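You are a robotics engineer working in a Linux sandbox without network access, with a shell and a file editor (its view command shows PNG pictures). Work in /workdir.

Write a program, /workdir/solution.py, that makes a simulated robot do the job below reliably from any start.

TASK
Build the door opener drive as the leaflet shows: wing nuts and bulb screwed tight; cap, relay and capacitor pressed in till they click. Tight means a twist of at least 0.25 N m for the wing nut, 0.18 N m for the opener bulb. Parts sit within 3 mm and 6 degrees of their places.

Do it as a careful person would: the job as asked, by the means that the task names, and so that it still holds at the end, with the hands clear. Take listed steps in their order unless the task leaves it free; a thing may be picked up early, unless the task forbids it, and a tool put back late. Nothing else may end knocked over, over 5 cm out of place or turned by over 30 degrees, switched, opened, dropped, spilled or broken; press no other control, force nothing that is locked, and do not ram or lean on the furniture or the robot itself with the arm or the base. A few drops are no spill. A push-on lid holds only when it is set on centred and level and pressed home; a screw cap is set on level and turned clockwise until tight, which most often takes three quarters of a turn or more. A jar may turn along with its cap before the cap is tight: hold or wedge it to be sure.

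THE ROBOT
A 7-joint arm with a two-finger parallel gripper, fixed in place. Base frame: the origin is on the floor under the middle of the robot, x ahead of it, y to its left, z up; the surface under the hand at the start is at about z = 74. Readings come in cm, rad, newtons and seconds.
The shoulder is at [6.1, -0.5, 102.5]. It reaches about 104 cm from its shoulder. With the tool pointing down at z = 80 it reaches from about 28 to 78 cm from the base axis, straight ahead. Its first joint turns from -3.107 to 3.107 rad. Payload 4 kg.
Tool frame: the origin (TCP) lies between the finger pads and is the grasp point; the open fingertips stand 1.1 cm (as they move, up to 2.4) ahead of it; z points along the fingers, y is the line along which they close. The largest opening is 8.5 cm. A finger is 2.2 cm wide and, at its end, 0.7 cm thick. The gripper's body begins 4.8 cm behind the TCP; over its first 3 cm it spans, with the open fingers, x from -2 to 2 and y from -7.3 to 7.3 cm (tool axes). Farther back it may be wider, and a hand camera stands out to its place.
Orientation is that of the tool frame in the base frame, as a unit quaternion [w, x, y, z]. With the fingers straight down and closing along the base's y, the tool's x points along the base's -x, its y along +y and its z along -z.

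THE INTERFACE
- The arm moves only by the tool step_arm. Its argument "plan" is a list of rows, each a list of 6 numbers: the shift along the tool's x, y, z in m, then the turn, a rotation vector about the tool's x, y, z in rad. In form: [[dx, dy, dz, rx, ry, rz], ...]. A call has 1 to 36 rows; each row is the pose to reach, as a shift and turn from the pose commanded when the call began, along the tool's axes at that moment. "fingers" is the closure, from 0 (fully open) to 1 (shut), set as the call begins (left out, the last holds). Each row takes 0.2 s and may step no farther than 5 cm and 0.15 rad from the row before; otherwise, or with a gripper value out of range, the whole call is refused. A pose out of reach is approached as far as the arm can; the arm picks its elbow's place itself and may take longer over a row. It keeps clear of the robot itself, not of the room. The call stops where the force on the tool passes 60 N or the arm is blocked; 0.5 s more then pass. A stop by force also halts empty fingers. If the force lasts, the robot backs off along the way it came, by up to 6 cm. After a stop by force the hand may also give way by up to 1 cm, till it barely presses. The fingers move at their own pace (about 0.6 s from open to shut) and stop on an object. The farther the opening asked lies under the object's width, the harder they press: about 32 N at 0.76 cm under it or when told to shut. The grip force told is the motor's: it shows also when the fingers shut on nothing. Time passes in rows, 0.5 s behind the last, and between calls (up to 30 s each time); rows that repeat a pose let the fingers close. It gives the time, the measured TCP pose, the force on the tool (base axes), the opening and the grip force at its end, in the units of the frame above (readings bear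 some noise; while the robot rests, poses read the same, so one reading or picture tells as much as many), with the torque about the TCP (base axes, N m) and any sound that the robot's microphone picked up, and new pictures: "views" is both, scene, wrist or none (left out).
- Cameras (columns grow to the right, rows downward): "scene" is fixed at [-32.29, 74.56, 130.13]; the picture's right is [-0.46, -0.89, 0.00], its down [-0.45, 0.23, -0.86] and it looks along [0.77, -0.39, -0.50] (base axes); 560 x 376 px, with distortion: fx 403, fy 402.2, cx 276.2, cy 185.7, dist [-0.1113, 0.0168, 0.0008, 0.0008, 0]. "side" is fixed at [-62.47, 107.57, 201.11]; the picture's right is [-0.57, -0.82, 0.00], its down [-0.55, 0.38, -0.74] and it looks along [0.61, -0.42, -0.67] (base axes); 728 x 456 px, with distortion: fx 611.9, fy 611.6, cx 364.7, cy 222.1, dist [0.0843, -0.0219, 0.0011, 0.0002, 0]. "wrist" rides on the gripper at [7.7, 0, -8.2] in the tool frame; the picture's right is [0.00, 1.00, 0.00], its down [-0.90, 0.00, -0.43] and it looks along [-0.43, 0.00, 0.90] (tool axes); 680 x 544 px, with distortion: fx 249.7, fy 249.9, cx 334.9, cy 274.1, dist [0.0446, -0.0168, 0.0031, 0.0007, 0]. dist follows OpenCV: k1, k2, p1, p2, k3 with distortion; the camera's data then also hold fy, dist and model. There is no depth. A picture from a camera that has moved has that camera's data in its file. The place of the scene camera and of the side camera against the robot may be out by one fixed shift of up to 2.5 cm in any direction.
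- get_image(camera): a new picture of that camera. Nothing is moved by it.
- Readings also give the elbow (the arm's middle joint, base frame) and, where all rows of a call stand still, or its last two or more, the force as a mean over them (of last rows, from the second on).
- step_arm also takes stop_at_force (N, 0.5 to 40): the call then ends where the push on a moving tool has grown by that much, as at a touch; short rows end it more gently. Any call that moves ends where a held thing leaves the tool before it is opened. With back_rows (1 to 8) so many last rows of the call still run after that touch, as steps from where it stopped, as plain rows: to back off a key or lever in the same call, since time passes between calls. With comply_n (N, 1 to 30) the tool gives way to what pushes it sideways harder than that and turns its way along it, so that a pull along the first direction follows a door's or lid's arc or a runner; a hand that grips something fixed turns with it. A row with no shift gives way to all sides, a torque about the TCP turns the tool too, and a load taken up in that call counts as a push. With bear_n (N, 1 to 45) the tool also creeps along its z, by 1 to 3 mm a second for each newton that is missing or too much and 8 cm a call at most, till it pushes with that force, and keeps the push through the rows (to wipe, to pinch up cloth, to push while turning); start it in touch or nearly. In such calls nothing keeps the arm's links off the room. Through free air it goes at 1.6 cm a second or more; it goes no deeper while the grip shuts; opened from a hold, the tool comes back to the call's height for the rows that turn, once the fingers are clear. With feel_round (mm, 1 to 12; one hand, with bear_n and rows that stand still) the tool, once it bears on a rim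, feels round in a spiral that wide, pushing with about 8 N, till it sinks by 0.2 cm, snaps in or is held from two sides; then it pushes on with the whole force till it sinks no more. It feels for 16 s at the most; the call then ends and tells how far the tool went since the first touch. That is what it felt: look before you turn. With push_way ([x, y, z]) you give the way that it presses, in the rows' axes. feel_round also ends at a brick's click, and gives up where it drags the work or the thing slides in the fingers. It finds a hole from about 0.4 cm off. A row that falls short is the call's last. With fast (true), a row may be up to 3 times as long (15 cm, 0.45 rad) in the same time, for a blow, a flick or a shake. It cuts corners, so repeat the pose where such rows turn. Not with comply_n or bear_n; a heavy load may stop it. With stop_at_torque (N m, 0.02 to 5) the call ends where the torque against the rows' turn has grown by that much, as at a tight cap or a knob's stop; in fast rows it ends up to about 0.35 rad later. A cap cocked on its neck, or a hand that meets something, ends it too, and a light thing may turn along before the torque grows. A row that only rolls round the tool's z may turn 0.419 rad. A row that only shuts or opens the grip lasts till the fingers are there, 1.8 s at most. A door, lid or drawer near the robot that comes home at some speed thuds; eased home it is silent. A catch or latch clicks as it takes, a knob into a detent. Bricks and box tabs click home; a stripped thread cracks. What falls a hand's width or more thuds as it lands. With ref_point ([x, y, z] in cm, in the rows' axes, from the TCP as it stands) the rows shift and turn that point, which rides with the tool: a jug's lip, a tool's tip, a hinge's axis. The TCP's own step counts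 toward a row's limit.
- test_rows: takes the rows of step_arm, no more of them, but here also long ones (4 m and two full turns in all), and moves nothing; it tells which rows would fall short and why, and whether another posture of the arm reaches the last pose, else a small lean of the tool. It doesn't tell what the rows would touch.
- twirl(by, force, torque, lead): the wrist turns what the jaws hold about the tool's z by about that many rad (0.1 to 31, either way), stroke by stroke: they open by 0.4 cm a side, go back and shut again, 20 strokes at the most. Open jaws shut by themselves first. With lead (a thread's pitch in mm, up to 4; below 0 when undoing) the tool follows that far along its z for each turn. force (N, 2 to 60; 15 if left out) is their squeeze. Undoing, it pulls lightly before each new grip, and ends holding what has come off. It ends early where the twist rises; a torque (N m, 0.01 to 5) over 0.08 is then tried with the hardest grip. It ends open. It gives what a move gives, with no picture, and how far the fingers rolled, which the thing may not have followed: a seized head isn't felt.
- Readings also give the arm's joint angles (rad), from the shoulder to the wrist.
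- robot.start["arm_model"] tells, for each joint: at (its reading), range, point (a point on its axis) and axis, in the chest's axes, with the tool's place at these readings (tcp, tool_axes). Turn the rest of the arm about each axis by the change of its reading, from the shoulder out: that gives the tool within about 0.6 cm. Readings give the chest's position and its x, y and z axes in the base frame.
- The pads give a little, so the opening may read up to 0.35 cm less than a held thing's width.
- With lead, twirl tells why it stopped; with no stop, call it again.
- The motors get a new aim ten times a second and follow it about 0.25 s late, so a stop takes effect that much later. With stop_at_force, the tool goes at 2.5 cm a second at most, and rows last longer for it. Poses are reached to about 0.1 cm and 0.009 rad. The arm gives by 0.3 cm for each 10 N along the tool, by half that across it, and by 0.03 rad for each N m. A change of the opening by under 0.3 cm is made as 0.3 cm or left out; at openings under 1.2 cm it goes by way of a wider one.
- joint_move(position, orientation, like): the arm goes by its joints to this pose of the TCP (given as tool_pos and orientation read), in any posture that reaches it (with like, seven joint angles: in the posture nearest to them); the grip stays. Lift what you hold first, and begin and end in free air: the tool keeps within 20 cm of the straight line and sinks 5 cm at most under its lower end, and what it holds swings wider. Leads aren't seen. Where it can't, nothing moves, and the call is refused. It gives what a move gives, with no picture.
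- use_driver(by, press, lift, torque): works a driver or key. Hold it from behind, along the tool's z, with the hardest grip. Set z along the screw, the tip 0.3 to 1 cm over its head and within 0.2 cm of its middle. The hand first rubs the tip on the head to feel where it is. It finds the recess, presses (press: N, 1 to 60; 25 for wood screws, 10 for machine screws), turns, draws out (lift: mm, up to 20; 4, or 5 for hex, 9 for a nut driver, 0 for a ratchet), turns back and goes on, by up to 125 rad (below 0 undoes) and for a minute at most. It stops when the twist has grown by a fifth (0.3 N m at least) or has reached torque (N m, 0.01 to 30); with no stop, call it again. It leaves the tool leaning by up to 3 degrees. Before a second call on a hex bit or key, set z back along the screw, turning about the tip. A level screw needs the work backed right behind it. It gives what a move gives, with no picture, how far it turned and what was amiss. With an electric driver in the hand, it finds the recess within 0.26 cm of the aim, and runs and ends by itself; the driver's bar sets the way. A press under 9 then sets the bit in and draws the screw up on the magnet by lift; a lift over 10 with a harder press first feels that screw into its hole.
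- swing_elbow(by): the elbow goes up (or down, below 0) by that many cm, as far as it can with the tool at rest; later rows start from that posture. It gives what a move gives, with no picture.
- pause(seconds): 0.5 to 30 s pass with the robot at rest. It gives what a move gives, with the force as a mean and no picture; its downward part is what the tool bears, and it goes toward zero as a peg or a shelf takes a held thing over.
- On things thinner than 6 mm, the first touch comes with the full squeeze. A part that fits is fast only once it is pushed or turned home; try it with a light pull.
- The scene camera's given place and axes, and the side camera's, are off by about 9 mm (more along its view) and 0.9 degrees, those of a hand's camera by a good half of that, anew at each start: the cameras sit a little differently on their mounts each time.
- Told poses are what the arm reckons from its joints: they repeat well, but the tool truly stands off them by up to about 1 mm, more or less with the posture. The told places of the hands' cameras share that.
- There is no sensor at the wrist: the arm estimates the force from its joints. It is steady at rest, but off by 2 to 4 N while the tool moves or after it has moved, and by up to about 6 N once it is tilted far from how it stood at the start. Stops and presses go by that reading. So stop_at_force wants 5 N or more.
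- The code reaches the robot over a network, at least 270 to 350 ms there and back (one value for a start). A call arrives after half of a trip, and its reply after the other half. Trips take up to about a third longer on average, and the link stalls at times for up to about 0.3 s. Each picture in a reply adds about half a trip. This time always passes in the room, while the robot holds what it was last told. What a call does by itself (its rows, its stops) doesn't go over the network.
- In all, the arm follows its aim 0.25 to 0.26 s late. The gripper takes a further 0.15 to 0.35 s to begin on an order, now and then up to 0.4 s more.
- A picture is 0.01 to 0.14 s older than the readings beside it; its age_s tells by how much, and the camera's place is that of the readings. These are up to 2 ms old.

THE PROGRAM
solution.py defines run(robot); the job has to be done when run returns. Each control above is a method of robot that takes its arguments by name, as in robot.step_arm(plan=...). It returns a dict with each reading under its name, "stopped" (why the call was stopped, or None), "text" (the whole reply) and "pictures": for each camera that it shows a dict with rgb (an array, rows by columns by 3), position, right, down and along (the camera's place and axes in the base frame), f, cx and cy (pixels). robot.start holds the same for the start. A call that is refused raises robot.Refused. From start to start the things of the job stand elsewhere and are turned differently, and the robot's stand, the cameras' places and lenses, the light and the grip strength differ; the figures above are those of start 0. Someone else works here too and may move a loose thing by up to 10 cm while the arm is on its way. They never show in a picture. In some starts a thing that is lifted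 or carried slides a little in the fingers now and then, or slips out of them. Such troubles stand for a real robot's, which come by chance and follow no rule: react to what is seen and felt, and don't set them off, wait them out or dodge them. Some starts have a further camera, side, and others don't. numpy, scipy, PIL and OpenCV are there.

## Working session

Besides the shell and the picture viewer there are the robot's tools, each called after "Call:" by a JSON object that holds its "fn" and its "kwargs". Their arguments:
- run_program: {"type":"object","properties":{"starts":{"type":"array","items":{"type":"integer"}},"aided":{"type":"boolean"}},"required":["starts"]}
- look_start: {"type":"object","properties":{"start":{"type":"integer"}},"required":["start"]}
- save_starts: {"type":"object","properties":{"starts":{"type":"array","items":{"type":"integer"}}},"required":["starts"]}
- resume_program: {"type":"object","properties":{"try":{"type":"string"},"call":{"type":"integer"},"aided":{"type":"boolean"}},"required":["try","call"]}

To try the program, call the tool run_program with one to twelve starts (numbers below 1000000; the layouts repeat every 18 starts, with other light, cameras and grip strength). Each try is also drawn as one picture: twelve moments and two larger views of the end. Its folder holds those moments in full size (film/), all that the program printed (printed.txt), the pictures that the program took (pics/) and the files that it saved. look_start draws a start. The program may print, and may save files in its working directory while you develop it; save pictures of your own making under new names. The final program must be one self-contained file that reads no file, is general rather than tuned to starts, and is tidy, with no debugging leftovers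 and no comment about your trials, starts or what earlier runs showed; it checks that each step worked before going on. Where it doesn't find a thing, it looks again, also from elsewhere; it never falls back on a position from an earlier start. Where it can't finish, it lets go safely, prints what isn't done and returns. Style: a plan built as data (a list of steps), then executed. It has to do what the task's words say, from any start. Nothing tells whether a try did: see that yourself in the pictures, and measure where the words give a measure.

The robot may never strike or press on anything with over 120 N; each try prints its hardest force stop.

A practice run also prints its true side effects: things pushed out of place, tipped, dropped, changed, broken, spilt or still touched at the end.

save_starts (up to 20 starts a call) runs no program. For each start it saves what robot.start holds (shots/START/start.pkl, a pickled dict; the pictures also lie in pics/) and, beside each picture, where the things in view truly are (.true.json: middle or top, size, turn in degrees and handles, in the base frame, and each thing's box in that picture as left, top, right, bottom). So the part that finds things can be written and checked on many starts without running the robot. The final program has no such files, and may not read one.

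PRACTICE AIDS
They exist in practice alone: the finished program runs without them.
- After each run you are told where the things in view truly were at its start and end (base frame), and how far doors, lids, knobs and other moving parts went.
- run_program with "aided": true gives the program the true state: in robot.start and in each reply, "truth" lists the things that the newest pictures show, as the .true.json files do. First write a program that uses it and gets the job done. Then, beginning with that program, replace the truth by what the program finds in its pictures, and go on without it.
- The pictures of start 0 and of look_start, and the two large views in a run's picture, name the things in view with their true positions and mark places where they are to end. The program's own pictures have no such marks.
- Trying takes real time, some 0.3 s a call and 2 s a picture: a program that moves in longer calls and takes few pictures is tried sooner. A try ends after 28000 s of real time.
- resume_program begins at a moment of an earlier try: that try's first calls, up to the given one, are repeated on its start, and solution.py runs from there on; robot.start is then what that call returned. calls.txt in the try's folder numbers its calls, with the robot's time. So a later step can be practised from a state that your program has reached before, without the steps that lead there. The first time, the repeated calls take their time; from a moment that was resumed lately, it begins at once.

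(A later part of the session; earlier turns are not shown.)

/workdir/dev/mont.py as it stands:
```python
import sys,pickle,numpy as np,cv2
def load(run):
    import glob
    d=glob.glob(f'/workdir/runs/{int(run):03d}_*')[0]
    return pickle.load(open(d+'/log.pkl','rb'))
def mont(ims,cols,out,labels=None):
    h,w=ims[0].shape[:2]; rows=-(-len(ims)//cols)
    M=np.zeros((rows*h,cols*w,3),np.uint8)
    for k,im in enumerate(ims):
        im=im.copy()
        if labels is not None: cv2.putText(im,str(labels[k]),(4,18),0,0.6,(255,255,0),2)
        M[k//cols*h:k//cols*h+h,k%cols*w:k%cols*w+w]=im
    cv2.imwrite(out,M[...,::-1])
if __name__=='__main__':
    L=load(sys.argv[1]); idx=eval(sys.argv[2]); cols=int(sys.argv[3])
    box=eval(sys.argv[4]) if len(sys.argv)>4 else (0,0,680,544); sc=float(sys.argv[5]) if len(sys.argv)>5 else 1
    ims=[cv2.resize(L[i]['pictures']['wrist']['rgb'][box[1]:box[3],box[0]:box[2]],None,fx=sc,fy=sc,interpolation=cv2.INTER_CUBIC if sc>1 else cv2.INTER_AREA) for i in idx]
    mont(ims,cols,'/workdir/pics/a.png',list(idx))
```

```bash
cd /workdir && cat src/i_bench.py src/k_plan.py
```

```text
# --------------------------------------------------------------------------- knowing where things are

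# Pictures to take, in the chassis's frame: the point looked at, the camera's place, and the
# directions (in degrees) in which the picture's top may lie.
OVERVIEWS = [((x, y), (0.9 * x, y - 2, 36), (-90, 90))
             for x, y in ((0, -5), (30, -10), (42, 2), (28, 18), (-28, 16), (-32, -6))]
LEAFLET_VIEWS = [((x, 24), (x, 6, 38), (90,)) for x in (-12, 12)]
CLOSE_VIEWS = [((0, 0), (0, -14, 25), (-90,)), ((0, 0), (-10, -2, 27), (180,)),
               ((0, 0), (0, 3, 27), (90,)), ((0, 0), (10, -2, 27), (0,))]
FURTHER_VIEWS = [((x, y), (0.9 * x, y - 8, 32), (90,)) for x, y in ((36, 30), (54, -4), (0, 14), (-36, 30), (-52, -4))]

# What lies about, the most striking first, so that the plainer things are sought among fewer.
INVENTORY = ["board", "gear", "bulb", "capacitor", "relay", "cap", "bearing", "bearing", "bridge", "jig", "stand",
             "sprocket", "nut", "nut", "spacer"]
STUCK = 0.4  # how far short of its seat a part has to stop to count as stuck
SEAT_MATCH = 0.45  # the least merit with which a lost part is believed to be at its seat
CHASSIS_MATCH = 0.5  # the least share of the chassis's outline that has to be seen where it is expected


class Bench:
    """What is known about the things on the table, and the moving and looking that it comes from."""

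    def __init__(self, arm):
        self.arm = arm
        pictures, hand = arm.reading["pictures"], Thing(hand_outline(arm.opening), arm.tool)
        self.first_views = [View(picture, hand=hand) for picture in pictures.values()]
        self.lens = inv(arm.tool) @ View(pictures["wrist"]).told
        self.mount = np.eye(4)
        self.table = self.chassis = None
        self.loose = []
        self.fitted = {}  # by step, in the chassis's frame
        self.load = None  # in the tool's frame
        self.baseline = []  # close views of the chassis before the step, each with the pose that it had
        self.doubted = []  # things that were not there at a closer look

    def built(self, but=None):
        """The chassis and the parts in it."""
        parts = [Thing("floor", np.eye(4)), *(part for step, part in self.fitted.items() if step != but)]
        return [self.chassis, *(part.carried(self.chassis.place) for part in parts)] if self.chassis else []

    def things(self, but=None):
        return self.built(but) + [thing for thing in self.loose if thing is not but]

    def spare(self, step):
        """The loose parts that a step may use."""
        return [thing for thing in self.loose if thing.kind == step.kind]

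    def seat(self, step):
        """The pose to which the hand has to bring a step's part."""
        shafts = [part for part in self.fitted.values() if part.kind == "shaft" and step.kind in KEYED]
        keyed = about_z(yaw_of(shafts[0].place) if shafts else 0)
        return self.chassis.place @ shift(*step.spot, step.set_down) @ keyed

    def held(self):
        return [self.load.carried(self.arm.tool)] if self.load else []

    def obstacles(self, but=None, leeway=0.0):
        return Obstacles(self.table, self.things(but), leeway)

    def travel(self, goal, like):
        """Takes the hand, and what it holds, to a pose and to the posture nearest to the given one."""
        arm, obstacles = self.arm, self.obstacles()
        posture = nearest_posture(goal, like)
        near = posture is not None and abs(posture - arm.joints).max() < 0.5
        if not (near and obstacles.clear(between(arm.tool, goal, 12), arm.opening, self.load, 0.5)):
            top, way = route(obstacles, arm.tool, arm.joints, goal, like, arm.opening, self.load)
            if top is not None:
                arm.line(top)
            for joints in way:
                arm.swing(joints)
        if arm.line(goal):
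            raise Setback(f"the arm was stopped: {arm.stopped}")

    def look(self):
        """A view from where the hand is, with its colours taken against the table's."""
        arm = self.arm
        arm.rows([arm.tool], views="wrist")
        view = View(arm.reading["pictures"]["wrist"], self.mount, Thing(hand_outline(arm.opening), arm.tool))
        self.balance(view)
        return view

    def balance(self, view):
        bare = view.colours[::4, ::4][view.cover(self.things() + self.held(), self.table)[::4, ::4] > 0]
        if len(bare):
            view.colours -= np.median(bare, axis=0)

    def look_from(self, tools):
        """A view from the handiest of some poses of the hand, or None if it can be in none of them."""
        arm, obstacles = self.arm, self.obstacles()
        options = [(strain(joints)[0] + 0.15 * abs(joints - arm.joints).sum(), tool, joints) for tool in tools
                   if norm(wrist_of(tool)) < 70.5 and obstacles.slack(tool, arm.opening, self.load) > 2
                   for joints in postures(tool)]
        if not options:
            return None
        self.travel(*min(options, key=first)[1:])
        return self.look()

    def look_at(self, target, eye, sides=circle(12)):
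        """A view of a point from the eye's place, or from as near to it as the arm gets."""
        for at in eye + np.arange(0, 45, 2)[:, None] * unit((SHOULDER - eye) * (1, 1, 0)):
            cameras = [frame(at, target - at, -heading(side)) @ about_x(-0.35) for side in sides]
            view = self.look_from(cameras @ inv(self.lens))
            if view:
                return view
        raise Setback("there is no place to look from")

    def tour(self, stations, higher=0.0):
        place = self.chassis.place
        return [self.look_at(moved(place, (*target, 0)), moved(place, eye) + higher * UP,
                             yaw_of(place) + np.radians(sides)) for target, eye, sides in stations]

    def look_round(self, point, height, aside=8):
        """Views of a point from three sides."""
        toward_robot = np.arctan2(*(SHOULDER - point)[1::-1])
        for side in (0, -1.8, 1.8):
            yield self.look_at(point, point + height * UP + aside * heading(toward_robot + side))

    def table_top(self):
        return level_grid(self.table.place, (-66, 66), (1, 60))

    def ground_under(self, points):
        """The points brought down onto the table, or onto the chassis's floor where they are over it."""
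        points = np.array(points, float)
        points[..., 2] = TABLE_HEIGHT + Thing("floor", self.chassis.place).lift_at(points)
        return points

    def is_aloft(self, thing):
        return thing.bottom > self.ground_under(thing.middle)[2] + 1.2

    def layers(self, views, others, materials=tuple(COLOURS)):
        """For each view its colours, with the chassis's bare floor made to look like the table.

        A fourth channel tells which pixels count: not those of the other things' faces that have the given materials.
        """
        layers, floor = {}, Thing("floor", self.chassis.place)
        for view in views:
            free = view.cover([thing for thing in others if thing.kind != "floor"], self.table, materials)
            layers[view], inside = np.dstack([view.colours, free]), (free > 0) & view.onto(floor)
            if inside.any():
                bare = norm((view.colours - np.median(view.colours[inside], axis=0)) / (0.33, 0.22, 0.08), axis=2) < 1
                layers[view][inside & bare, :3] = COLOURS["table"][:3]
        return layers

    def table_layers(self, views):
        """Layers in which only the table counts, and what lies on it unknown."""
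        return {view: np.dstack([view.colours, view.cover(self.things(), self.table)]) for view in views}

    def memorise(self):
        """Takes close views of the chassis as it is now, to tell later what has fallen into it."""
        views = self.tour(CLOSE_VIEWS)
        for view in views:
            self.sight_chassis(view)
        self.baseline = [(self.chassis.place, view) for view in views]

    def changes(self, materials):
        """Layers of the baseline's views, taken anew, in which all that has stayed the same looks like the table."""
        layers, plane = {}, square(8, 8) + 1.5 * UP
        for surveyed, before in self.baseline:
            view = self.look_from([within_reach(self.chassis.place @ inv(surveyed) @ before.hand.place, 70.4)])
            if view:
                self.sight_chassis(view)
                layers[view] = np.dstack([view.colours, view.cover(self.things()[2:], self.table, materials)])
                same = ~view.changed(before, moved(self.chassis.place, plane), moved(surveyed, plane))
                layers[view][same, :3] = COLOURS["table"][:3]
        return layers

    def find_chassis(self, views, height=41):
        """Finds the chassis roughly in the views, then looks at the likeliest places from a height."""
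        grid, yaws = level_grid(shift(z=TABLE_HEIGHT + 1), (-30, 100), (-95, 95), 1.0), circle(72)[:36]
        scores = sum(np.maximum(pattern_scores("chassis", [view], (), grid, yaws), 0) for view in views)
        for _ in range(6):
            spot = best_cell(scores, grid, yaws)[:3, 3]
            scores[:, norm(grid - spot, axis=2) < 14] = 0
            view = self.look_at(spot, spot + height * UP)
            near = level_grid(shift(*spot), (-35, 35), (-35, 35))
            rough = shift(z=-1) @ best_cell(pattern_scores("chassis", [view], (), near, yaws), near, yaws)
            fits = [refine(Thing("chassis", rough @ about_z(turn)), [view], UNSURE, reaches=(9, 6, 4, 3, 2))
                    for turn in (0, pi)]
            merit, chassis = max(((edge_match(fit, [view]), fit) for fit in fits), key=first)
            note("chassis", merit, [edge_match(fit, [view]) for fit in fits])
            if merit > CHASSIS_MATCH:
                self.chassis = Thing("chassis", on_table(chassis.place))
                return
        raise Setback("the chassis cannot be found")

    def find_furniture(self, kind, views, grid, yaws):
        """The best match for a big thing; further views are taken where it is a poor one."""
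        for stations in ([], FURTHER_VIEWS):
            views = views + self.tour(stations)
            rough = best_cell(pattern_scores(kind, views, self.things(), grid, yaws), grid, yaws)
            thing = refine(Thing(kind, rough), views, FLAT, blockers=[self.chassis], reaches=(8, 5, 3, 2))
            note(kind, edge_match(thing, views, [self.chassis]))
            if edge_match(thing, views, [self.chassis]) > 0.35:
                break
        return thing

    def survey(self, higher):
        """Finds the chassis, calibrates the camera on it, and finds all else, looking from so much higher up."""
        self.table, self.mount = Thing("table", shift(y=-200, z=TABLE_HEIGHT)), np.eye(4)
        self.find_chassis(self.first_views, 41 + higher)
        self.table, self.loose = Thing("table", self.chassis.place @ shift(y=-20)), []
        wide_views, close_views = self.tour(OVERVIEWS + LEAFLET_VIEWS, higher), self.tour(CLOSE_VIEWS, higher)
        views = wide_views + close_views
        self.chassis, self.mount = calibrate(self.chassis, views)
        note("calibrated", [edge_match(self.chassis, [view]) for view in views])
        if min(edge_match(self.chassis, [view]) for view in close_views) < CHASSIS_MATCH:
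            raise Setback("the camera cannot be calibrated")
        self.baseline = [(self.chassis.place, view) for view in close_views]
        self.table = self.find_furniture("table", wide_views, level_grid(self.chassis.place, (-100, 100), (-45, 45)),
                                         np.radians(np.arange(-12, 13, 2)))
        self.loose = [self.find_furniture("leaflet", wide_views, level_grid(self.chassis.place, (-45, 45), (10, 50)),
                                          np.radians(np.arange(-45, 46, 2.5)))]
        missing = self.find(INVENTORY, views)
        if missing:
            self.find(missing, views + self.tour(FURTHER_VIEWS))
        for thing in list(self.loose):
            if thing.kind == "stand":
                self.loose.append(Thing("shaft", thing.place @ shift(z=0.5)))
            elif thing.kind == "bridge" and thing.place[2, 3] > TABLE_HEIGHT + 0.5:
                self.loose.append(Thing("rest", on_table(thing.place)))

    def find(self, kinds, views):
        """Searches the views for things of the given kinds on the table; returns the kinds that are not there."""
        layers, missing = self.table_layers(views), []
        for kind in kinds:
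            merit, thing = most_credible(search(kind, layers, self.things(), self.table_top()), ())
            note("find", kind, merit, thing)
            if merit < KINDS[kind].least:
                missing.append(kind)
                continue
            self.loose.append(thing)
            for view, layer in layers.items():
                layer[..., 3] *= view.cover([thing])
        return missing

    def find_again(self, step, spot):
        """Looks for a step's part that has gone from a spot, in the likeliest places first."""
        places = [self.find_in_chassis, self.find_near]
        if (abs(moved(inv(self.chassis.place), spot)[:2]) > (20, 13)).any():
            places.reverse()
        for look in (self.find_in_stand, self.find_at_seat, *places, self.find_anywhere):
            with suppress(Setback):
                if look(step, spot):
                    return
        raise Setback(f"the {step.kind} cannot be found")

    def find_in_stand(self, step, _):
        """Looks for the shaft upright in its stand."""
        stands = [thing for thing in self.loose if thing.kind == "stand" and step.kind == "shaft"]
        if not stands:
            return None
        shaft = Thing("shaft", stands[0].place @ shift(z=0.5))
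        self.loose.append(shaft)
        return self.sight(shaft, next(self.look_round(shaft.middle, 16, 10)))

    def find_at_seat(self, step, spot):
        """Looks for a step's part in its seat, where it then counts as set in, and caught above it."""
        seat, others = self.seat(step), self.things()
        if norm((spot - seat[:3, 3])[:2]) > 12:
            return None
        layers = self.layers(list(self.look_round(Thing(step.kind, seat).middle, 20, 11)), [])
        guesses = [Thing(step.kind, seat @ shift(z=height - step.set_down) @ about_z(spin))
                   for height in np.arange(step.home, step.entry + 0.3, 0.3)
                   for spin in (KINDS[step.kind].facings(UP) if step.screwed else [0])]
        thing = max(guesses, key=lambda guess: looks_of(guess, layers, others))
        level = refine(thing, layers, SEATED, blockers=others)
        fits = [(looks_of(level, layers, others), level), leaning_fit(thing, layers, others)]
        if 0.25 < fits[1][0] and fits[0][0] < max(fits[1][0], 0.65):
            fits.append(polished([fits[1][1], *free_guesses(step.kind, thing.middle, layers, others)], layers, others))
        merit, thing = most_credible(fits, self.doubted)
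        note("find", "at seat", merit, thing, [*layers][-1], [float(merit) for merit, _ in fits], (inv(seat) @ thing.place)[:3, 3])
        if merit < SEAT_MATCH:
            return None
        if thing is level and thing.place[2, 3] < seat[2, 3] + STUCK:
            self.record(step, thing, (inv(self.chassis.place) @ thing.place)[2, 3] if step.screwed else step.home)
        else:
            self.loose.append(replace(as_before(thing, level), inspected=True))
        return thing

    def find_in_chassis(self, step, _):
        """Looks for a step's part among what has changed in and round the chassis."""
        layers, others = self.changes(KINDS[step.kind].look_alikes), self.things()
        level = level_grid(self.chassis.place, (-21, 21), (-14, 14))
        if step.kind == "shaft":
            return self.follow_up(search_shaft(layers, others, self.ground_under(level)), layers)
        fits = search(step.kind, layers, others, self.ground_under(level))
        return self.follow_up(fits + search_aloft(step.kind, layers, others, level), layers)

    def find_near(self, step, spot):
        """Looks for a step's part on the table round a spot."""
        ground = np.array([*spot[:2], TABLE_HEIGHT])
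        views, grid = list(self.look_round(ground, 30)), level_grid(shift(*ground), (-18, 18), (-18, 18))
        return self.follow_up(search(step.kind, self.table_layers(views), self.things(), grid))

    def find_anywhere(self, step, _):
        """Looks for a step's part all over the table."""
        views = []
        for stations in (OVERVIEWS + LEAFLET_VIEWS, FURTHER_VIEWS):
            views += self.tour(stations)
            with suppress(Setback):
                return self.follow_up(search(step.kind, self.table_layers(views), self.things(), self.table_top()))
        return None

    def follow_up(self, fits, changes=None):
        """Inspects the most credible of some fits; returns the thing, or raises a setback if it is none."""
        merit, thing = most_credible(fits, self.doubted)
        note("find", "in chassis" if changes else "on table", merit, thing, [float(merit) for merit, _ in fits])
        if not thing or merit < 0.7 * KINDS[thing.kind].least:
            raise Setback("nothing like the part is there")
        self.loose.append(as_before(thing, Thing(thing.kind, np.eye(4))))
        return self.inspect(self.loose[-1], changes)

    def revise(self, thing, merit, seen, strictness=1.0):
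        """Puts what has been seen in the place of a loose thing; raises a setback if the match is too poor."""
        self.loose.remove(thing)
        if merit < strictness * KINDS[thing.kind].least:
            self.doubt(thing)
            raise Setback(f"the {thing.kind} is not where it was thought to be")
        self.loose.append(as_before(seen, thing))
        return self.loose[-1]

    def inspect(self, thing, changes=None):
        """Looks closely at a loose thing from three sides to tell how it lies; returns it as it is.

        Layers of changes, where there are such, tell more by their colours than the new views do.
        """
        others, ground = self.things(thing), self.ground_under(thing.middle)
        traits, views = KINDS[thing.kind], list(self.look_round(thing.middle, 15 + thing.shape.radius, 9))
        layers = dict.fromkeys(views) | changes if changes else self.layers(views, others, traits.look_alikes)
        fits = [polished([thing, *free_guesses(thing.kind, thing.middle, layers, others)], layers, others)]
        if not changes and not self.is_aloft(thing):
            layers = self.layers(views, others)
        fits += [settle(lying_at(thing.kind, ground, [up]), layers, others, 1.6) for up in traits.rests]
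        fits.append(settle([thing], layers, others, 1.2))
        merit, seen = most_credible(fits, self.doubted)
        note("inspect", thing.kind, merit, seen, views[-1], [float(merit) for merit, _ in fits])
        return self.revise(thing, merit, replace(seen, inspected=True), 0.85)

    def sight(self, thing, view):
        """Corrects a loose thing's place and turn from a close view; returns it as it is now."""
        others, traits = self.things(thing), KINDS[thing.kind]
        if thing.kind == "shaft" and tilt_of(thing.place) < 0.3:
            seen = thing
            for stand in others:
                if stand.kind == "stand" and distance(stand.place, thing.place) < 2:
                    found = refine(stand, [view], FLAT, blockers=[thing], reaches=(9, 6, 4, 2))
                    seen = thing.carried(found.place @ inv(stand.place))
            seen = shaft_as_seen(seen, view, others)
            merit = edge_match(seen, [view], others) + 0.15  # its sides mirror what is round it
        else:
            layers = self.layers([view], [] if self.is_aloft(thing) else others)
            merit, seen = settle([thing], layers, others, 1.2)
            if traits.spread == FLAT:
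                guesses = [thing.turned(turn) for turn in traits.facings(thing.place[2, :3])]
                merit, seen = max((merit + 0.02, seen), settle(guesses, layers, others, 1.6), key=first)
            if thing.kind in KEYED and tilt_of(seen.place) < 0.1:
                seen = refine(best_spin(seen, [view], others), [view], FLAT, blockers=others, reaches=(2, 1.5))
            elif thing.views and (thing.inspected or traits.spread != FLAT or tilt_of(thing.place) > 1):
                # One view tells little about a lean, so earlier ones count too unless this one speaks against them.
                unmoved = refine(thing, [view, *thing.views], traits.spread, blockers=others)
                unmoved = refine(unmoved, [view], SLID, blockers=others, reaches=(2, 1.5))
                match = edge_match(unmoved, [view], others)
                if match > 0.9 * edge_match(seen, [view], others):
                    merit, seen = max(merit, 0.6 * match), unmoved
        note("sight", thing.kind, merit, seen, view)
        return self.revise(thing, merit, seen, 0.6 if thing.inspected and norm(seen.middle - thing.middle) < 0.4 else 1)

    def sight_chassis(self, view):
        """Corrects the chassis's pose from a view; finds it anew and raises a setback if it has gone."""
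        blockers = self.built()[2:] + self.held()
        chassis = refine(self.chassis, [view], FLAT, blockers=blockers)
        merit = edge_match(chassis, [view], blockers)
        note("chassis", merit, (inv(self.chassis.place) @ chassis.place)[:2, 3], np.degrees(yaw_of(inv(self.chassis.place) @ chassis.place)))
        if merit < 0.3:
            spot = self.chassis.place[:3, 3]
            self.find_chassis([self.look_at(spot, spot + 41 * UP)])
            raise Setback("the chassis has been moved")
        self.chassis = chassis

    def sight_load(self, view):
        """Corrects the pose of the thing in the fingers from a view; returns whether it is seen there."""
        tool = self.arm.tool
        pads = tool @ shift(z=fingertip(self.arm.opening) - 0.5)
        seen = in_hand_as_seen(self.held()[0], view, pads)
        note("load", edge_match(seen, [view]), seen, view, inv(pads) @ seen.place @ inv(self.held()[0].place) @ pads)
        if not is_there(seen, view, 0.5):
            return False
        self.load = seen.carried(inv(tool))
        return True

    def record(self, step, part, height):
        """Takes a step's part to be in its seat at some height, and checks that by sight."""
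        self.fitted[step] = Thing(step.kind, spun_like(shift(*step.spot, height), inv(self.chassis.place) @ part.place))
        self.sight_fitted(step)

    def doubt(self, thing):
        self.doubted.append(replace(thing, views=()))

    def unfit(self, step):
        """Takes a step's part to be lost, though it was thought to be in its seat."""
        self.doubt(self.fitted.pop(step).carried(self.chassis.place))

    def take_as_upside_down(self, step):
        """Counts a part in its seat among the loose ones again, as standing on its head."""
        thing = self.fitted.pop(step).carried(self.chassis.place)
        self.loose.append(replace(thing.turned(pi, thing.place[:3, 0]), inspected=True))

    def sight_fitted(self, step):
        """Measures a part in its seat, from more sides if need be; raises a setback if it is not there."""
        point = self.fitted[step].carried(self.chassis.place).middle
        for view in itertools.chain([self.look()], self.look_round(point, 22)):
            self.sight_chassis(view)
            for earlier, part in self.fitted.items():
                if part.kind == "shaft" and step.spot == BOSS and step.kind != "cap":
                    shaft = shaft_as_seen(part.carried(self.chassis.place), view, self.built(earlier))
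                    self.fitted[earlier] = shaft.carried(inv(self.chassis.place))
                    note("shaft", shaft)
            thing, others = self.fitted[step].carried(self.chassis.place), self.built(step)
            if step.kind == "nut":
                thing = best_spin(thing, [view], others)
            if step.kind != "shaft":
                thing = refine(thing, [view], SEATED, blockers=others, reaches=(2, 1.5, 1.5))
            note("fitted", step, edge_match(thing, [view], others), thing, view, (inv(self.chassis.place) @ thing.place)[:3, 3] - (*step.spot, step.home))
            if is_there(thing, view, 0.68, others):
                self.fitted[step] = thing.carried(inv(self.chassis.place))
                return
        self.unfit(step)
        raise Setback(f"the {step.kind} is not seen in its seat")


# ----------------------------------------------------------------------------------------- the plan

@dataclass(frozen=True)
class Press:
    """The part is pushed in till it clicks."""
    held: float  # the push, in N, while it is still in the fingers


@dataclass(frozen=True)
class Screw:
    """The part is turned clockwise till it is tight."""
    pitch: float
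    opening: float  # of the jaws while they go back for the next stroke
    least_turns: float  # if it is tight sooner, it has jammed
    most_turns: float


@dataclass(frozen=True)
class Step:
    """A part and its place in the chassis's frame. Heights are those of the part's lower end."""
    name: str
    kind: str
    spot: tuple
    entry: float  # where it first meets what takes it
    set_down: float  # where the hand has to bring it
    home: float  # where it ends up
    lean: float = 16  # how far, in degrees, the hand may lean as it sets the part in
    fastening: Press | Screw | None = None

    @property
    def screwed(self):
        return isinstance(self.fastening, Screw)

    @property
    def folds(self):
        """In how many ways of facing the part goes in; 0 for any."""
        return 0 if self.screwed else KINDS[self.kind].folds


NUT_THREAD, BULB_THREAD = Screw(0.125, 4.8, 2, 7.5), Screw(0.36, 6.2, 1.5, 6)

PLAN = [
    Step("lower bearing", "bearing", BOSS, 1.95, 0.75, 0.75),
    Step("shaft", "shaft", BOSS, 2.8, 0.4, 0.4, 80),
    Step("gear", "gear", BOSS, 12.3, 3.7, 2.85),
    Step("spacer", "spacer", BOSS, 12.3, 6.05, 6.05),
    Step("bridge", "bridge", BOSS, 12.3, 7.8, 7.8, 40),
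    Step("left wing nut", "nut", STUDS[0], 9.3, 9.05, 8.55, 0, NUT_THREAD),
    Step("right wing nut", "nut", STUDS[1], 9.3, 9.05, 8.55, 0, NUT_THREAD),
    Step("upper bearing", "bearing", BOSS, 12.3, 7.33, 7.33),
    Step("sprocket", "sprocket", BOSS, 12.3, 9.45, 9.45),
    Step("cap", "cap", BOSS, 12.3, 11.2, 11.2, 8, Press(18)),
    Step("board", "board", GUIDES, 4.1, 0.42, 0.42),
    Step("bulb", "bulb", LAMP_SOCKET, 3.3, 2.3, 1.2, 46, BULB_THREAD),
    Step("capacitor", "capacitor", CAPACITOR_CLIP, 2.4, 0.5, 0.4, 46, Press(8)),
    Step("relay", "relay", RELAY_SOCKET, 1.6, 1.0, 1.0, 8, Press(22)),
]
```

```bash
cd /workdir && cat src/l_builder.py; cat dev/live.py; cat dev/build.py
```

```text
# ---------------------------------------------------------------------------------------- building

TOUCH = 8  # N; a rise in force that tells of contact
SNAG = 12  # N; a rise in force that tells that a part does not come out of the chassis
TIGHT_TWIST = 0.62  # N m; well over what is asked, since the joints' friction is felt too
PRYING_TWIST = 0.3  # enough where the part is seen to pry the shut jaws apart, which takes more than that
ATTEMPTS = 9


class Builder:
    """Carries out the steps of the plan."""

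    def __init__(self, robot):
        self.arm = Arm(robot)
        self.bench = Bench(self.arm)
        self.grip = None  # by which the load is held
        self.last_seen = None  # where the part in work was last known to be
        self.shunned = []  # grasps that have failed in this step
        self.jams = 0  # how often the part in work has got stuck; every other time it is taken anew
        self.turns = 0.0  # that the part in work has been screwed in by

    # Getting a part into the fingers.

    def seat(self, step, obstacles):
        return Site(step.kind, self.bench.seat(step), obstacles,
                    step.lean + 40 * obstacles.leeway, step.entry - step.set_down + 2.5, step.screwed)

    def plan(self, part, step, fussy, near=None):
        """The next carry for a part. Margins are cut where there is no other way."""
        bench = self.bench
        for leeway in (0.0, 0.15):
            source = Site(part.kind, part.place, bench.obstacles(part, leeway), near=near, shunned=self.shunned)
            seat = self.seat(step, bench.obstacles(part, leeway if fussy else 0.15))
            carry = plan_transfer(part, source, seat, bench.table, fussy) or rough_transfer(part, Site(
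                part.kind, part.place, bench.obstacles(leeway=leeway), near=near, shunned=self.shunned, spins=1))
            if carry:
                return carry
        self.draw_out(part)
        raise Setback(f"there was no way to grasp the {part.kind} where it lay")

    def draw_out(self, part):
        """Drags a part that cannot be grasped into the open, if there is a way; it has to be found anew."""
        arm, bench = self.arm, self.bench
        stance, way = drag_for(part, bench.obstacles(part, 0.1)) or (None, None)
        note("drag", part, stance and stance.tool, way)
        if stance:
            arm.jaws(0)
            bench.travel(stance.tool @ shift(z=-HOVER), stance.joints)
            if (arm.line(shift(z=0.3) @ stance.tool, 0.5, stop_at_force=TOUCH)
                    or arm.line(shift(z=-1.2) @ stance.tool, 0.2, stop_at_force=TOUCH)):
                arm.line(shift(*way) @ arm.tool, 0.3, bear_n=10, comply_n=20, push_way=(-arm.tool[2, :3]).tolist())
            arm.line(shift(z=max(stance.tool[2, 3] - arm.tool[2, 3], 0.4)) @ arm.tool, 0.5)
            arm.line(arm.tool @ shift(z=-HOVER), 1.2)
        bench.loose.remove(part)
        bench.doubt(part)

    def close_on(self, stance, grip):
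        """Goes to a thing from the waiting pose and grips it."""
        arm = self.arm
        arm.line(stance.tool, 0.5, stop_at_force=TOUCH + 2)
        if distance(arm.tool, stance.tool) > 0.35:
            raise Setback("the fingers met something on their way")
        arm.jaws(0)
        note("width", arm.opening, grip.width, distance(arm.tool, stance.tool))
        if not grip.width - grip.play < arm.opening < grip.width + 0.35:
            raise Setback(f"the fingers closed to {arm.opening:.2f} cm instead of {grip.width:.2f} cm")
        self.grip = grip

    def hover(self, stance):
        self.arm.jaws(stance.opening)
        self.shunned.append(stance.tool)
        self.bench.travel(hover_over(stance.tool), stance.joints)
        self.shunned.pop()

    def take(self, part, step, fussy):
        """Picks a part up; returns the carry that the grasp was chosen for."""
        arm, bench = self.arm, self.bench
        self.last_seen = part.middle
        if tilt_of(part.place) > 0.7 and not part.inspected:
            part = bench.inspect(part)
        carry = self.plan(part, step, fussy)
        for _ in range(3):
            self.hover(carry.pick)
            part = bench.sight(part, bench.look())
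            carry = self.plan(part, step, fussy, arm.joints)
            if abs(carry.pick.joints - arm.joints).max() < 0.7 and distance(hover_over(carry.pick.tool), arm.tool) < 3:
                break
        note("carry", carry)
        self.hover(carry.pick)
        bench.loose.remove(part)
        try:
            self.close_on(carry.pick, carry.grip)
        except Setback:
            self.shunned.append(carry.pick.tool)
            bench.doubt(part)
            raise
        bench.load = Thing(part.kind, inv(arm.tool) @ carry.pick.place)
        guard = {"stop_at_force": SNAG} if bench.ground_under(part.middle)[2] > TABLE_HEIGHT else {}
        if arm.line(within_reach(shift(z=6) @ arm.tool, 72), 1.2, **guard):
            self.shunned.append(carry.pick.tool)
            self.let_go(carry.pick.opening, hover_over(arm.tool))
            raise Setback(f"the {part.kind} is caught on something")
        self.check_hold()
        return carry

    def check_hold(self):
        if self.arm.opening < max(self.grip.width - self.grip.play - 0.25, SHUT):
            raise Setback(f"the {self.bench.load.kind} has slipped out of the fingers")

    def let_go(self, opening, way_out):
        """Opens the fingers and draws the hand away; returns the thing as it was left."""
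        thing, self.bench.load = self.bench.held()[0], None
        self.last_seen = thing.middle
        self.arm.jaws(opening)
        self.arm.line(way_out, 1.2)
        return thing

    def put_down(self, stance):
        """Sets the load down on the table; returns it."""
        self.bench.travel(within_reach(shift(z=4) @ stance.tool, 72), stance.joints)
        self.check_hold()
        self.arm.line(stance.tool, 0.25, stop_at_force=TOUCH)
        thing = self.let_go(stance.opening, hover_over(self.arm.tool))
        self.bench.loose.append(settled(Thing(thing.kind, stance.place)))
        return self.bench.loose[-1]

    def set_aside(self):
        """Puts the load down wherever there is room for it."""
        bench, obstacles = self.bench, self.bench.obstacles()
        thing = bench.held()[0]
        places = list(itertools.chain(*resting_places(thing, bench.table, obstacles)))
        spots = free_spots(bench.table, obstacles, thing.shape.radius + 2, thing.middle)
        as_held = [thing.turned(yaw).carried(shift(*spot - (*thing.middle[:2], thing.bottom))).place
                   for spot in spots for yaw in circle(8)]
        for (fall, lean), place in [*itertools.product(((LET_FALL, 50), (0.6, 62), (1.5, 75)), places),
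                                    *itertools.product([(0.6, 75)], as_held)]:
            stance = Site(thing.kind, shift(z=fall) @ place, obstacles, lean).stance(self.grip, inv(bench.load.place))
            if stance:
                return self.put_down(stance)
        raise Setback(f"there is no place to put the {bench.load.kind} down")

    def account_for(self, step):
        """Looks for a part of the step's kind if one has been lost; a second one will do while it cannot be found."""
        bench = self.bench
        if len(bench.spare(step)) < sum(other.kind == step.kind and other not in bench.fitted for other in PLAN):
            with suppress(*[Setback] if bench.spare(step) else []):
                bench.find_again(step, self.last_seen)

    def fetch(self, step):
        """Gets the step's part into the fingers the way that it is fitted, if need be by way of the table."""
        bench = self.bench
        part = min(bench.spare(step), key=lambda thing: (not thing.inspected, norm(thing.middle - SHOULDER)))
        for carries in range(5):
            carry = self.take(part, step, fussy=not carries)
            if carry.to_seat:
                return
            part = bench.inspect(self.put_down(carry.put) if carry.put else self.set_aside())
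        raise Setback(f"the {step.kind} cannot be brought into the right grasp")

    # Setting it in.

    def aim(self, step):
        """Brings the load over its seat and measures both; returns the hand's stance at the seat."""
        bench = self.bench
        for _ in range(3):
            stances = (self.seat(step, bench.obstacles(leeway=leeway)).stance(self.grip, inv(bench.load.place))
                       for leeway in (0.05, 0.25, 0.5))
            stance = next(filter(None, stances), None)
            if not stance:
                self.set_aside()
                raise Setback(f"the {step.kind} cannot be set in as it was held")
            above = shift(z=step.entry - step.set_down + 1.8) @ stance.tool
            bench.travel(above, stance.joints)
            self.check_hold()
            view = bench.look()
            if not bench.sight_load(view):
                self.set_aside()
                raise Setback(f"the {step.kind} is not where it should be in the fingers")
            bench.sight_chassis(view)
            place = spun_like(bench.seat(step), stance.place, step.folds)
            stance = replace(stance, place=place, tool=place @ inv(bench.load.place))
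            if norm((stance.tool - above)[:2, 3]) < 0.5 and norm(turn_of(inv(above) @ stance.tool)) < 0.3:
                return stance
        raise Setback(f"the {step.kind} keeps shifting in the fingers")

    def lower(self, tool, height, force=TOUCH):
        """Goes down under a pose till it meets something or is just past a height; returns how far short it is."""
        self.arm.line(shift(z=height - 0.3 - tool[2, 3]) @ tool, 0.2, stop_at_force=force)
        note("lowered", self.arm.tool[2, 3] - height, self.arm.stopped, self.arm.reading["contact_force"], self.arm.clicked)
        return self.arm.tool[2, 3] - height

    def set_in(self, step):
        """Lowers the load into its seat, feeling for the way if it gets stuck; returns the opening to let go with."""
        arm = self.arm
        stance = self.aim(step)
        depth, height = step.entry - step.set_down, stance.tool[2, 3]
        above = shift(z=depth + 0.6) @ stance.tool
        arm.line(above, 0.7)
        arm.clicked, self.turns = False, 0.0
        short = self.lower(above, height)
        for twist in (0, 0.2, -0.2, 0.45) if step.kind in KEYED else (0, 0):
            if short > STUCK and twist:
                axis = stance.place @ about_z(twist) @ inv(stance.place)
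                anew = shift(z=short - depth) @ axis @ above
                arm.line(anew, 0.4)
                short = self.lower(anew, height)
            if short > STUCK:
                arm.rows([arm.tool] * 4, bear_n=10, feel_round=4, push_way=(-arm.tool[2, :3]).tolist())
                note("felt", arm.tool[2, 3] - height, (arm.tool - above)[:2, 3], arm.stopped)
                if norm((arm.tool - above)[:2, 3]) > 0.8:
                    break
                short = self.lower(arm.tool, height)
        if short > STUCK:
            arm.line(shift(z=above[2, 3] + 1.2 - arm.tool[2, 3]) @ arm.tool, 0.7)
            self.jams += 1
            if self.jams % 2 == 0:
                self.bench.inspect(self.set_aside())
            raise Setback(f"the {step.kind} does not go into its seat")
        return stance.opening

    def leave(self, step, opening):
        """Lets go of a part in its seat, rises, and checks it by sight."""
        part = self.let_go(opening, shift(z=HOVER) @ self.arm.tool)
        height = max(step.set_down - self.turns * step.fastening.pitch, step.home) if step.screwed else step.home
        self.bench.record(step, part, height)

    # Fastening it.

    def stand_over(self, step, grip, grasp):
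        """Brings the upright hand over a part in its seat; returns the stance at it."""
        bench = self.bench
        place = bench.chassis.place @ bench.fitted[step].place
        site = Site(step.kind, place, bench.obstacles(step, 0.1), 3, HOVER, grip.sides == 24, self.arm.joints)
        stance = site.stance(grip, grasp)
        if not stance:
            raise Setback(f"there is no room for the hand at the {step.name}")
        self.arm.jaws(stance.opening if grip.width else 0)
        bench.travel(shift(z=4) @ stance.tool, stance.joints)
        return stance

    def press(self, step):
        """Pushes a part in with the shut fingertips till it clicks."""
        top = SHAPES[step.kind].box[0, 1, 2]
        stance = self.stand_over(step, Grip(0, top, 0), shift(z=top + fingertip(0)) @ about_y(pi))
        self.arm.line(shift(z=1.5) @ stance.tool, 1)
        self.lower(stance.tool, stance.tool[2, 3] - 1.0, 32)
        self.arm.line(shift(z=HOVER) @ stance.tool, 1.2)
        self.arm.jaws(4)
        self.bench.sight_fitted(step)
        if not self.arm.clicked:
            if step.kind in LIKE_ENDED:
                self.bench.take_as_upside_down(step)
            raise Setback(f"the {step.name} has not clicked")

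    def regrip(self, step):
        """Grips a part in its seat from straight above."""
        grip = KINDS[step.kind].grips[0]
        stance = self.stand_over(step, grip, shift(z=grip.height - grip.depth + fingertip(grip.width)) @ about_y(pi))
        try:
            self.close_on(stance, grip)
        except Setback:
            self.bench.unfit(step)
            raise
        self.bench.load = Thing(step.kind, inv(self.arm.tool) @ stance.place)

    def twist(self):
        """The torque that the hand feels against turning clockwise."""
        return self.arm.reading["torque"][2]

    def screw(self, step):
        """Turns the part in the fingers clockwise, half a turn at a time, till it is tight."""
        arm, thread, idle, most = self.arm, step.fastening, [], self.turns + step.fastening.most_turns
        while self.turns < most:
            if arm.joints[6] < -1.5:
                arm.jaws(thread.opening)
                arm.roll(-pi)
                arm.jaws(0)
                self.check_hold()
            angle, width = min(pi, arm.joints[6] + 2.85), arm.opening
            idle.append(self.twist())
            stopped = arm.roll(angle, thread.pitch * angle / 2 / pi, stop_at_torque=0.45)
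            self.turns += angle / 2 / pi
            note("stroke", angle, idle[-1], self.twist(), arm.stopped, arm.opening, arm.reading["contact_force"], arm.tool[2, 3], self.turns)
            for _ in range(16 * bool(stopped)):
                arm.roll(0.03)
                note("snug", self.twist() - np.median(idle), arm.opening)
                twist, pried = self.twist() - np.median(idle), arm.opening - width > 0.12
                if twist > (PRYING_TWIST if pried else TIGHT_TWIST):
                    if self.turns < thread.least_turns:
                        raise Setback(f"the {step.name} jams before it is home")
                    return
        raise Setback(f"the {step.name} does not get tight")

    def fit(self, step):
        """Takes the step's part from where it is now to where it is to end up."""
        arm, bench = self.arm, self.bench
        if step not in bench.fitted and not bench.load:
            self.account_for(step)
        if step not in bench.fitted:
            if not bench.load:
                self.fetch(step)
            opening = self.set_in(step)
            if isinstance(step.fastening, Press) and not arm.clicked:
                self.lower(arm.tool, arm.tool[2, 3] - 0.8, step.fastening.held)
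            if not step.screwed or tilt_of(arm.tool) < pi - 0.1:
                self.leave(step, opening)
        if step.screwed:
            if not bench.load:
                self.regrip(step)
            try:
                self.screw(step)
            finally:
                self.leave(step, step.fastening.opening)
        elif step.fastening and not arm.clicked:
            self.press(step)

    def recover(self):
        """Frees the hand after a setback; a part that is still in the fingers stays there."""
        arm, bench = self.arm, self.bench
        if bench.load:
            self.last_seen = bench.held()[0].middle
            with suppress(Setback):
                arm.jaws(0)
                return self.check_hold()
        bench.load = None
        arm.jaws(max(arm.opening + 1.2, 3))
        if bench.obstacles().slack(arm.tool, arm.opening) < 2:
            arm.line(hover_over(arm.tool), 1.2)
        above = within_reach(shift(z=max(TABLE_HEIGHT + 14 - arm.tool[2, 3], 0)) @ arm.tool, 72)
        if bench.obstacles().clear(between(arm.tool, above, 6), arm.opening):
            arm.line(above, 1.2)

    def insist(self, name, action):
        """Calls an action with the number of the attempt till it works out, recovering after each setback."""
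        for attempt in range(ATTEMPTS):
            try:
                return action(attempt)
            except Setback as setback:
                print(f"{name}: {setback}")
                note("setback", attempt)
                with suppress(Setback):
                    self.recover()
        raise Setback(f"the {name} has failed {ATTEMPTS} times")

    def survey(self):
        self.insist("survey", lambda attempt: self.bench.survey(higher=1.5 * (attempt % 3)))

    def carry_out(self, step):
        self.shunned, self.last_seen = [], self.bench.seat(step)[:3, 3]
        self.arm.clicked, self.jams, self.turns = False, 0, 0.0
        if KINDS[step.kind].material in TONES:  # its colour would not give it away among the fitted parts
            self.insist("look at the chassis", lambda _: self.bench.memorise())
        self.insist(step.name, lambda _: self.fit(step))

    def withdraw(self):
        """Puts down what the hand may still hold, and takes the hand up clear of everything."""
        arm = self.arm
        with suppress(Setback):
            if self.bench.load:
                self.set_aside()
        with suppress(Setback):
            if self.bench.load:
                arm.line(shift(z=TABLE_HEIGHT - arm.tool[2, 3]) @ arm.tool, 0.4, stop_at_force=TOUCH)
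                self.let_go(arm.opening + 1.2, hover_over(arm.tool))
            arm.line(within_reach(shift(z=max(TABLE_HEIGHT + 28 - arm.tool[2, 3], 0)) @ arm.tool), 2)


def run(robot):
    builder, steps_left = Builder(robot), list(PLAN)
    try:
        builder.survey()
        while steps_left:
            note("step", steps_left[0].name)
            builder.carry_out(steps_left[0])
            print(f"{steps_left.pop(0).name}: done")
    except Setback as setback:
        print(f"Stopped, since {setback}. Not done: {', '.join(step.name for step in steps_left)}.")
    builder.withdraw()
import glob,os,pickle,time,sys,traceback
for f in sorted(glob.glob('/workdir/src/*.py')): exec(compile(open(f).read(),f,'exec'))
np.set_printoptions(precision=2,suppress=True,linewidth=200)
KIND={'flanged bearing':'bearing','drive shaft':'shaft','nylon gear':'gear','shaft spacer':'spacer','bearing bridge':'bridge','chain sprocket':'sprocket','control board':'board','wing nut':'nut','shaft cap':'cap','motor capacitor':'capacitor','motor relay':'relay','opener bulb':'bulb'}
LOG=open('log.txt','w'); TRACE=open('trace.txt','w',1); EVENTS=[]; STATE={}
def packed(r):
    return dict(r,pictures={k:dict(p,rgb=cv2.imencode('.jpg',p['rgb'],[1,97,cv2.IMWRITE_JPEG_SAMPLING_FACTOR,cv2.IMWRITE_JPEG_SAMPLING_FACTOR_444])[1].tobytes()) for k,p in r.get('pictures',{}).items()})
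class Rec:
    def __init__(s,robot): s.r=robot; s.start=robot.start; s.Refused=robot.Refused; s.log=[packed(robot.start)]; s.n=0; s.last=robot.start
    def __getattr__(s,name):
        f=getattr(s.r,name)
        def call(**kw):
            try: out=f(**kw)
            except s.Refused as e:
                note('REFUSED',name,str(e)[:160]); raise
            s.n+=1; s.last=out
            TRACE.write(f"{s.n} {name} {len(kw.get('plan',[]))} { {k:np.round(v,2).tolist() for k,v in kw.items() if k not in('plan','like','orientation','views')} } {np.round(100*np.array(kw['plan'][-1]),1).tolist() if 'plan' in kw else ''} -> {out['tool_pos']} F{out['contact_force']} w{out['width']} q{np.round(out['joint angles'],2).tolist()} {(out.get('stopped') or '')[:110]}\n")
            for l in out['text'].split('\n'):
                if l.startswith('heard'): note('  >>',l)
            if out.get('stopped') and 'as was asked' not in out['stopped'] and 'amount asked' not in out['stopped']: note('  >>',out['stopped'][:150])
            if out.get('pictures'): s.log.append(packed(out))
            return out
        return call
def fmt(x):
    if isinstance(x,(float,np.floating)): return f'{x:.2f}'
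    if isinstance(x,Thing):
        t=f'<{x.middle} tilt{np.degrees(tilt_of(x.place)):.1f} yaw{np.degrees(yaw_of(x.place)):.0f}'
        c=[k for k in REC.log[-1].get('truth',[]) if KIND.get(k['name'],k['name'])==x.kind]
        if c:
            k=min(c,key=lambda k:norm(x.middle-k['centre'])); t+=f" err{x.middle-k['centre']} t{k['tilt']} y{k['yaw']}"
        return t+'>'
    if isinstance(x,View): return f'pic{len(REC.log)-1}'
    if isinstance(x,Step): return x.name
    if isinstance(x,Transfer):
        ln=lambda t:t and round(np.degrees(np.arccos(np.clip(-t.tool[2,2],-1,1))))
        return f'w{x.grip.width} {ln(x.pick)}>{ln(x.put)} c{x.cost:.1f} open{x.pick.opening:.1f}/{x.put.opening if x.put else 0:.1f} seat={x.to_seat}'
    if isinstance(x,np.ndarray) and x.shape==(4,4): return f'{x[:3,3]} {np.degrees(turn_of(x)).round(1)}'
    if isinstance(x,str): return x[:150] if not ('as was asked' in x or 'amount asked' in x) else 'STOP'
    if isinstance(x,list) and x and isinstance(x[0],(float,np.floating)): return str(np.array(x))
    return str(x)
def note(*a):
    LOG.write(f'{REC.n:4d} {REC.last["clock"]:6.0f} '+' '.join(map(fmt,a))+'\n'); LOG.flush()
    b=STATE.get('b')
    if b and a[0] in('sight','inspect','load','fitted','step','setback','find','chassis'):
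        B=b.bench; tup=lambda t:t and (t.kind,t.place)
        EVENTS.append(dict(tag=a[0],n=REC.n,pic=len(REC.log)-1,things=[tup(x) for x in a if isinstance(x,Thing)],text=' '.join(map(fmt,a)),
            mount=B.mount,table=tup(B.table),chassis=tup(B.chassis),loose=[tup(t) for t in B.loose],fitted={PLAN.index(k):tup(v) for k,v in B.fitted.items()},load=tup(B.load),grip=b.grip and b.grip.width))
_init=Builder.__init__
def init(s,robot): _init(s,robot); STATE['b']=s
Builder.__init__=init
_print=print
def print(*a): note('PRINT',*a); (_print(*a) if not str(a[0]).endswith(': done') else 0)
_run=run
def restore(b,path,n):
    e=[e for e in pickle.load(open(path+'/events.pkl','rb')) if e['n']<=n][-1]; B=b.bench; th=lambda t:t and Thing(*t)
    B.mount=e['mount']; B.table=th(e['table']); B.chassis=th(e['chassis']); B.loose=[th(t) for t in e['loose']]; B.fitted={PLAN[k]:th(v) for k,v in e['fitted'].items()}
    return len(e['fitted'])
def run(robot):
    global REC,PLAN
    REC=Rec(robot); t0=time.time()
    try:
        if RESUME:
            def survey(s): pass
            b=Builder(REC) if robot.start.get('pictures',{}).get('wrist') else None
            if not b:
                REC.start=REC.step_arm(plan=[[0]*6],views='wrist'); b=Builder(REC)
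            k=restore(b,*RESUME)
            for st in PLAN[k:STOP]: note('step',st.name); b.carry_out(st)
            b.withdraw()
        else:
            if not REC.start.get('pictures',{}).get('wrist'): REC.start=REC.step_arm(plan=[[0]*6],views='wrist')
            _run(REC)
    except Exception: note(traceback.format_exc()[-140:]); _print(traceback.format_exc()[-900:])
    finally:
        pickle.dump(REC.log,open('log.pkl','wb')); pickle.dump(EVENTS,open('events.pkl','wb'))
        _print('calls',REC.n,'pics',len(REC.log),'clock',REC.last['clock'],'real',round(time.time()-t0),'MB',__import__('resource').getrusage(0).ru_maxrss//1024)

def drop_test(robot):
    """dev only: drop parts on their way, then let the program recover and fit them"""
    b=Builder(robot); b.survey(); arm,B=b.arm,b.bench
    rng=np.random.default_rng(int(abs(B.chassis.place[0,3])*1000)+SEED); dropped=collections.Counter(); take=b.take; broken=False
    def dropping(part,step,fussy):
        carry=take(part,step,fussy)
        if dropped[step]>=TIMES or step.kind not in DROP or not carry.to_seat: return carry
        dropped[step]+=1; mode=rng.choice(MODES)
        if mode=='hover':
            b.aim(step); off=rng.choice([0.2,0.6,1.2,2.0])
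            for k in range(30):
                goal=shift(*(off*heading(rng.uniform(0,7))+UP*rng.uniform(0,1.5)))@arm.tool
                if B.obstacles().clear([goal],arm.opening+1.0,B.load,0): arm.line(goal); break
        else:
          for k in range(60):
            way=unit((B.seat(step)[:3,3]-arm.tool[:3,3])*(1,1,0))
            goal=shift(*(way*rng.uniform(0,8)+rng.normal(0,2,3)*(1,1,0)+UP*rng.uniform(-2,3)))@arm.tool@pose(turn=rng.normal(0,0.3,3)*(1,1,0))
            if norm(wrist_of(goal))<71 and moved(inv(B.table.place),goal[:3,3])[1]>10 and B.obstacles().clear(between(arm.tool,goal,6)[2:],arm.opening+1.5,B.load,0.3): arm.line(goal); break
          else: return carry
        note('DROP',str(mode),(inv(B.seat(step))@B.held()[0].place)[:3,3]); arm.jaws(arm.opening+1.0); arm.rows([arm.tool]*5); raise Setback('test drop')
    b.take=dropping
    for step in PLAN:
        if PLAN.index(step)<10 and (broken or not any(s.kind in DROP for s in PLAN[PLAN.index(step):10])): continue
        if PLAN.index(step)>=10 and step.kind not in DROP: continue
        note('step',step.name)
        try: b.carry_out(step); note('RECOVERED',*[f"true{np.round(moved(inv(B.seat(step)),k['centre'])-SHAPES[step.kind].middle,1)}t{k['tilt']}" for k in REC.log[-1].get('truth',[]) if KIND.get(k['name'])==step.kind and norm((B.seat(step)[:3,3]-k['centre'])[:2])<3])
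        except Setback as e:
            note('FAILED',step.kind,str(e)); broken=True; b.withdraw()
    b.withdraw()
import collections
if globals().get('DROP'):
    _run=drop_test; ATTEMPTS=TIMES+4
if globals().get('TEST'): exec(open('/workdir/dev/'+TEST).read())
"""build /workdir/final.py from src (notes stripped); with 'install' also copy to solution.py"""
import glob,re,ast,sys,collections,shutil
text=''.join(open(f).read() for f in sorted(glob.glob('/workdir/src/*.py')))
text=''.join(l for l in text.splitlines(True) if not l.lstrip().startswith('note('))
open('/workdir/final.py','w').write(text)
tree=ast.parse(text)
words=collections.Counter(re.findall(r'[A-Za-z_]\w*',re.sub(r'#.*','',text)))
defined=set()
for n in ast.walk(tree):
    if isinstance(n,(ast.FunctionDef,ast.ClassDef)): defined.add(n.name)
    if isinstance(n,ast.Name) and isinstance(n.ctx,ast.Store): defined.add(n.id)
    if isinstance(n,ast.Attribute) and isinstance(n.ctx,ast.Store): defined.add(n.attr)
    if isinstance(n,ast.alias): defined.add(n.asname or n.name)
    if isinstance(n,ast.arg): defined.add(n.arg)
print('used once:',sorted(d for d in defined if words[d]<2))
for f in ast.walk(tree):
    if isinstance(f,ast.FunctionDef):
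        st={n.id for n in ast.walk(f) if isinstance(n,ast.Name) and isinstance(n.ctx,ast.Store)}|{a.arg for a in f.args.args}
        ld={n.id for n in ast.walk(f) if isinstance(n,ast.Name) and isinstance(n.ctx,ast.Load)}
        if st-ld-{'_','self'}: print('unused in',f.name,st-ld-{'_','self'})
print('lines',text.count('\n'),'long:',[(i+1,len(l)) for i,l in enumerate(text.splitlines()) if len(l)>120])
assert 'note(' not in text and 'truth' not in text
if 'install' in sys.argv: shutil.copy('/workdir/final.py','/workdir/solution.py')
```

```bash
cd /workdir && ls pics | head -80; ls runs/040_start43 runs/040_start43/pics | head -40; cat dev/log.sh; cat /tmp/p.py; cat /tmp/v.py
```

```text
a.png
m_scene0.png
m_scene1.png
m_side0.png
m_side1.png
m_wrist0.png
m_wrist1.png
runs/040_start43:
calls.txt
film
film.png
pics
printed.txt
solution.py

runs/040_start43/pics:
000_scene.json
000_scene.png
000_side.json
000_side.png
000_wrist.json
000_wrist.png
004_wrist.json
004_wrist.png
008_wrist.json
008_wrist.png
012_wrist.json
012_wrist.png
016_wrist.json
016_wrist.png
018_wrist.json
018_wrist.png
022_wrist.json
022_wrist.png
026_wrist.json
026_wrist.png
030_wrist.json
030_wrist.png
034_wrist.json
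034_wrist.png
038_wrist.json
038_wrist.png
042_wrist.json
042_wrist.png
046_wrist.json
046_wrist.png
050_wrist.json
#!/bin/bash
# log.sh RUN FROM TO [width]
sed -n "/step $2/,/step $3/p" /workdir/runs/$1/log.txt | grep -v -e " snug" -e " stroke" -e ": done" -e " setback" -e " chassis 0" -e " width " | sed 's/\[ */[/g; s/  */ /g; s/^ //; s/^\([0-9]*\) [0-9]* /\1 /; s/ y-\?[0-9]*\.0>/>/' | cut -c1-${4:-150}
import sys; sys.path.insert(0,'/workdir/dev')
from mont import *
run=sys.argv[1]; ids=sys.argv[2].split(','); cols=int(sys.argv[3]); size=int(sys.argv[4]); box=eval(sys.argv[5]) if len(sys.argv)>5 else (110,60,570,520)
ims=[cv2.resize(cv2.imread(f'/workdir/runs/{run}/pics/{int(i):03d}_wrist.png')[box[1]:box[3],box[0]:box[2],::-1],(size,size),interpolation=cv2.INTER_AREA) for i in ids]
mont([np.clip(255*(i/255.)**0.75,0,255).astype(np.uint8) for i in ims],cols,'/workdir/pics/a.png',ids)
exec(open('/workdir/dev/env.py').read())
ims=[];lab=[]; size=int(sys.argv[1]); margin=float(sys.argv[2]); cols=int(sys.argv[3])
for arg in sys.argv[4:]:
    run,pics=arg.split(':'); L,E=run_data(run)
    for p in map(int,pics.split(',')):
        es=[e for e in E if e['pic']==p and e['things'] and e['tag'] in('sight','load','fitted','find')]
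        if not es: ims.append(cv2.resize(L[p]['pictures']['wrist']['rgb'][:,68:612],(size,size),interpolation=cv2.INTER_AREA)); lab.append(p); continue
        B,v,T=bench_at(L,es[-1]); ims.append(draw(v,T[0],size,margin)); lab.append(p)
show(ims,cols,lab)
```

```bash
cd /workdir && ls runs/040_start43/pics/*_wrist.png | head -16; python - <<'E'
import cv2,numpy as np
ims=[cv2.imread(f'/workdir/runs/040_start43/pics/{i:03d}_wrist.png') for i in (30,34)]
im=np.hstack([cv2.resize(i[0:330,100:600],None,fx=1.8,fy=1.8,interpolation=cv2.INTER_CUBIC) for i in ims])
cv2.imwrite('/workdir/pics/a.png',im)
E
```

```text
runs/040_start43/pics/000_wrist.png
runs/040_start43/pics/004_wrist.png
runs/040_start43/pics/008_wrist.png
runs/040_start43/pics/012_wrist.png
runs/040_start43/pics/016_wrist.png
runs/040_start43/pics/018_wrist.png
runs/040_start43/pics/022_wrist.png
runs/040_start43/pics/026_wrist.png
runs/040_start43/pics/030_wrist.png
runs/040_start43/pics/034_wrist.png
runs/040_start43/pics/038_wrist.png
runs/040_start43/pics/042_wrist.png
runs/040_start43/pics/046_wrist.png
runs/040_start43/pics/050_wrist.png
runs/040_start43/pics/055_wrist.png
runs/040_start43/pics/066_wrist.png
```

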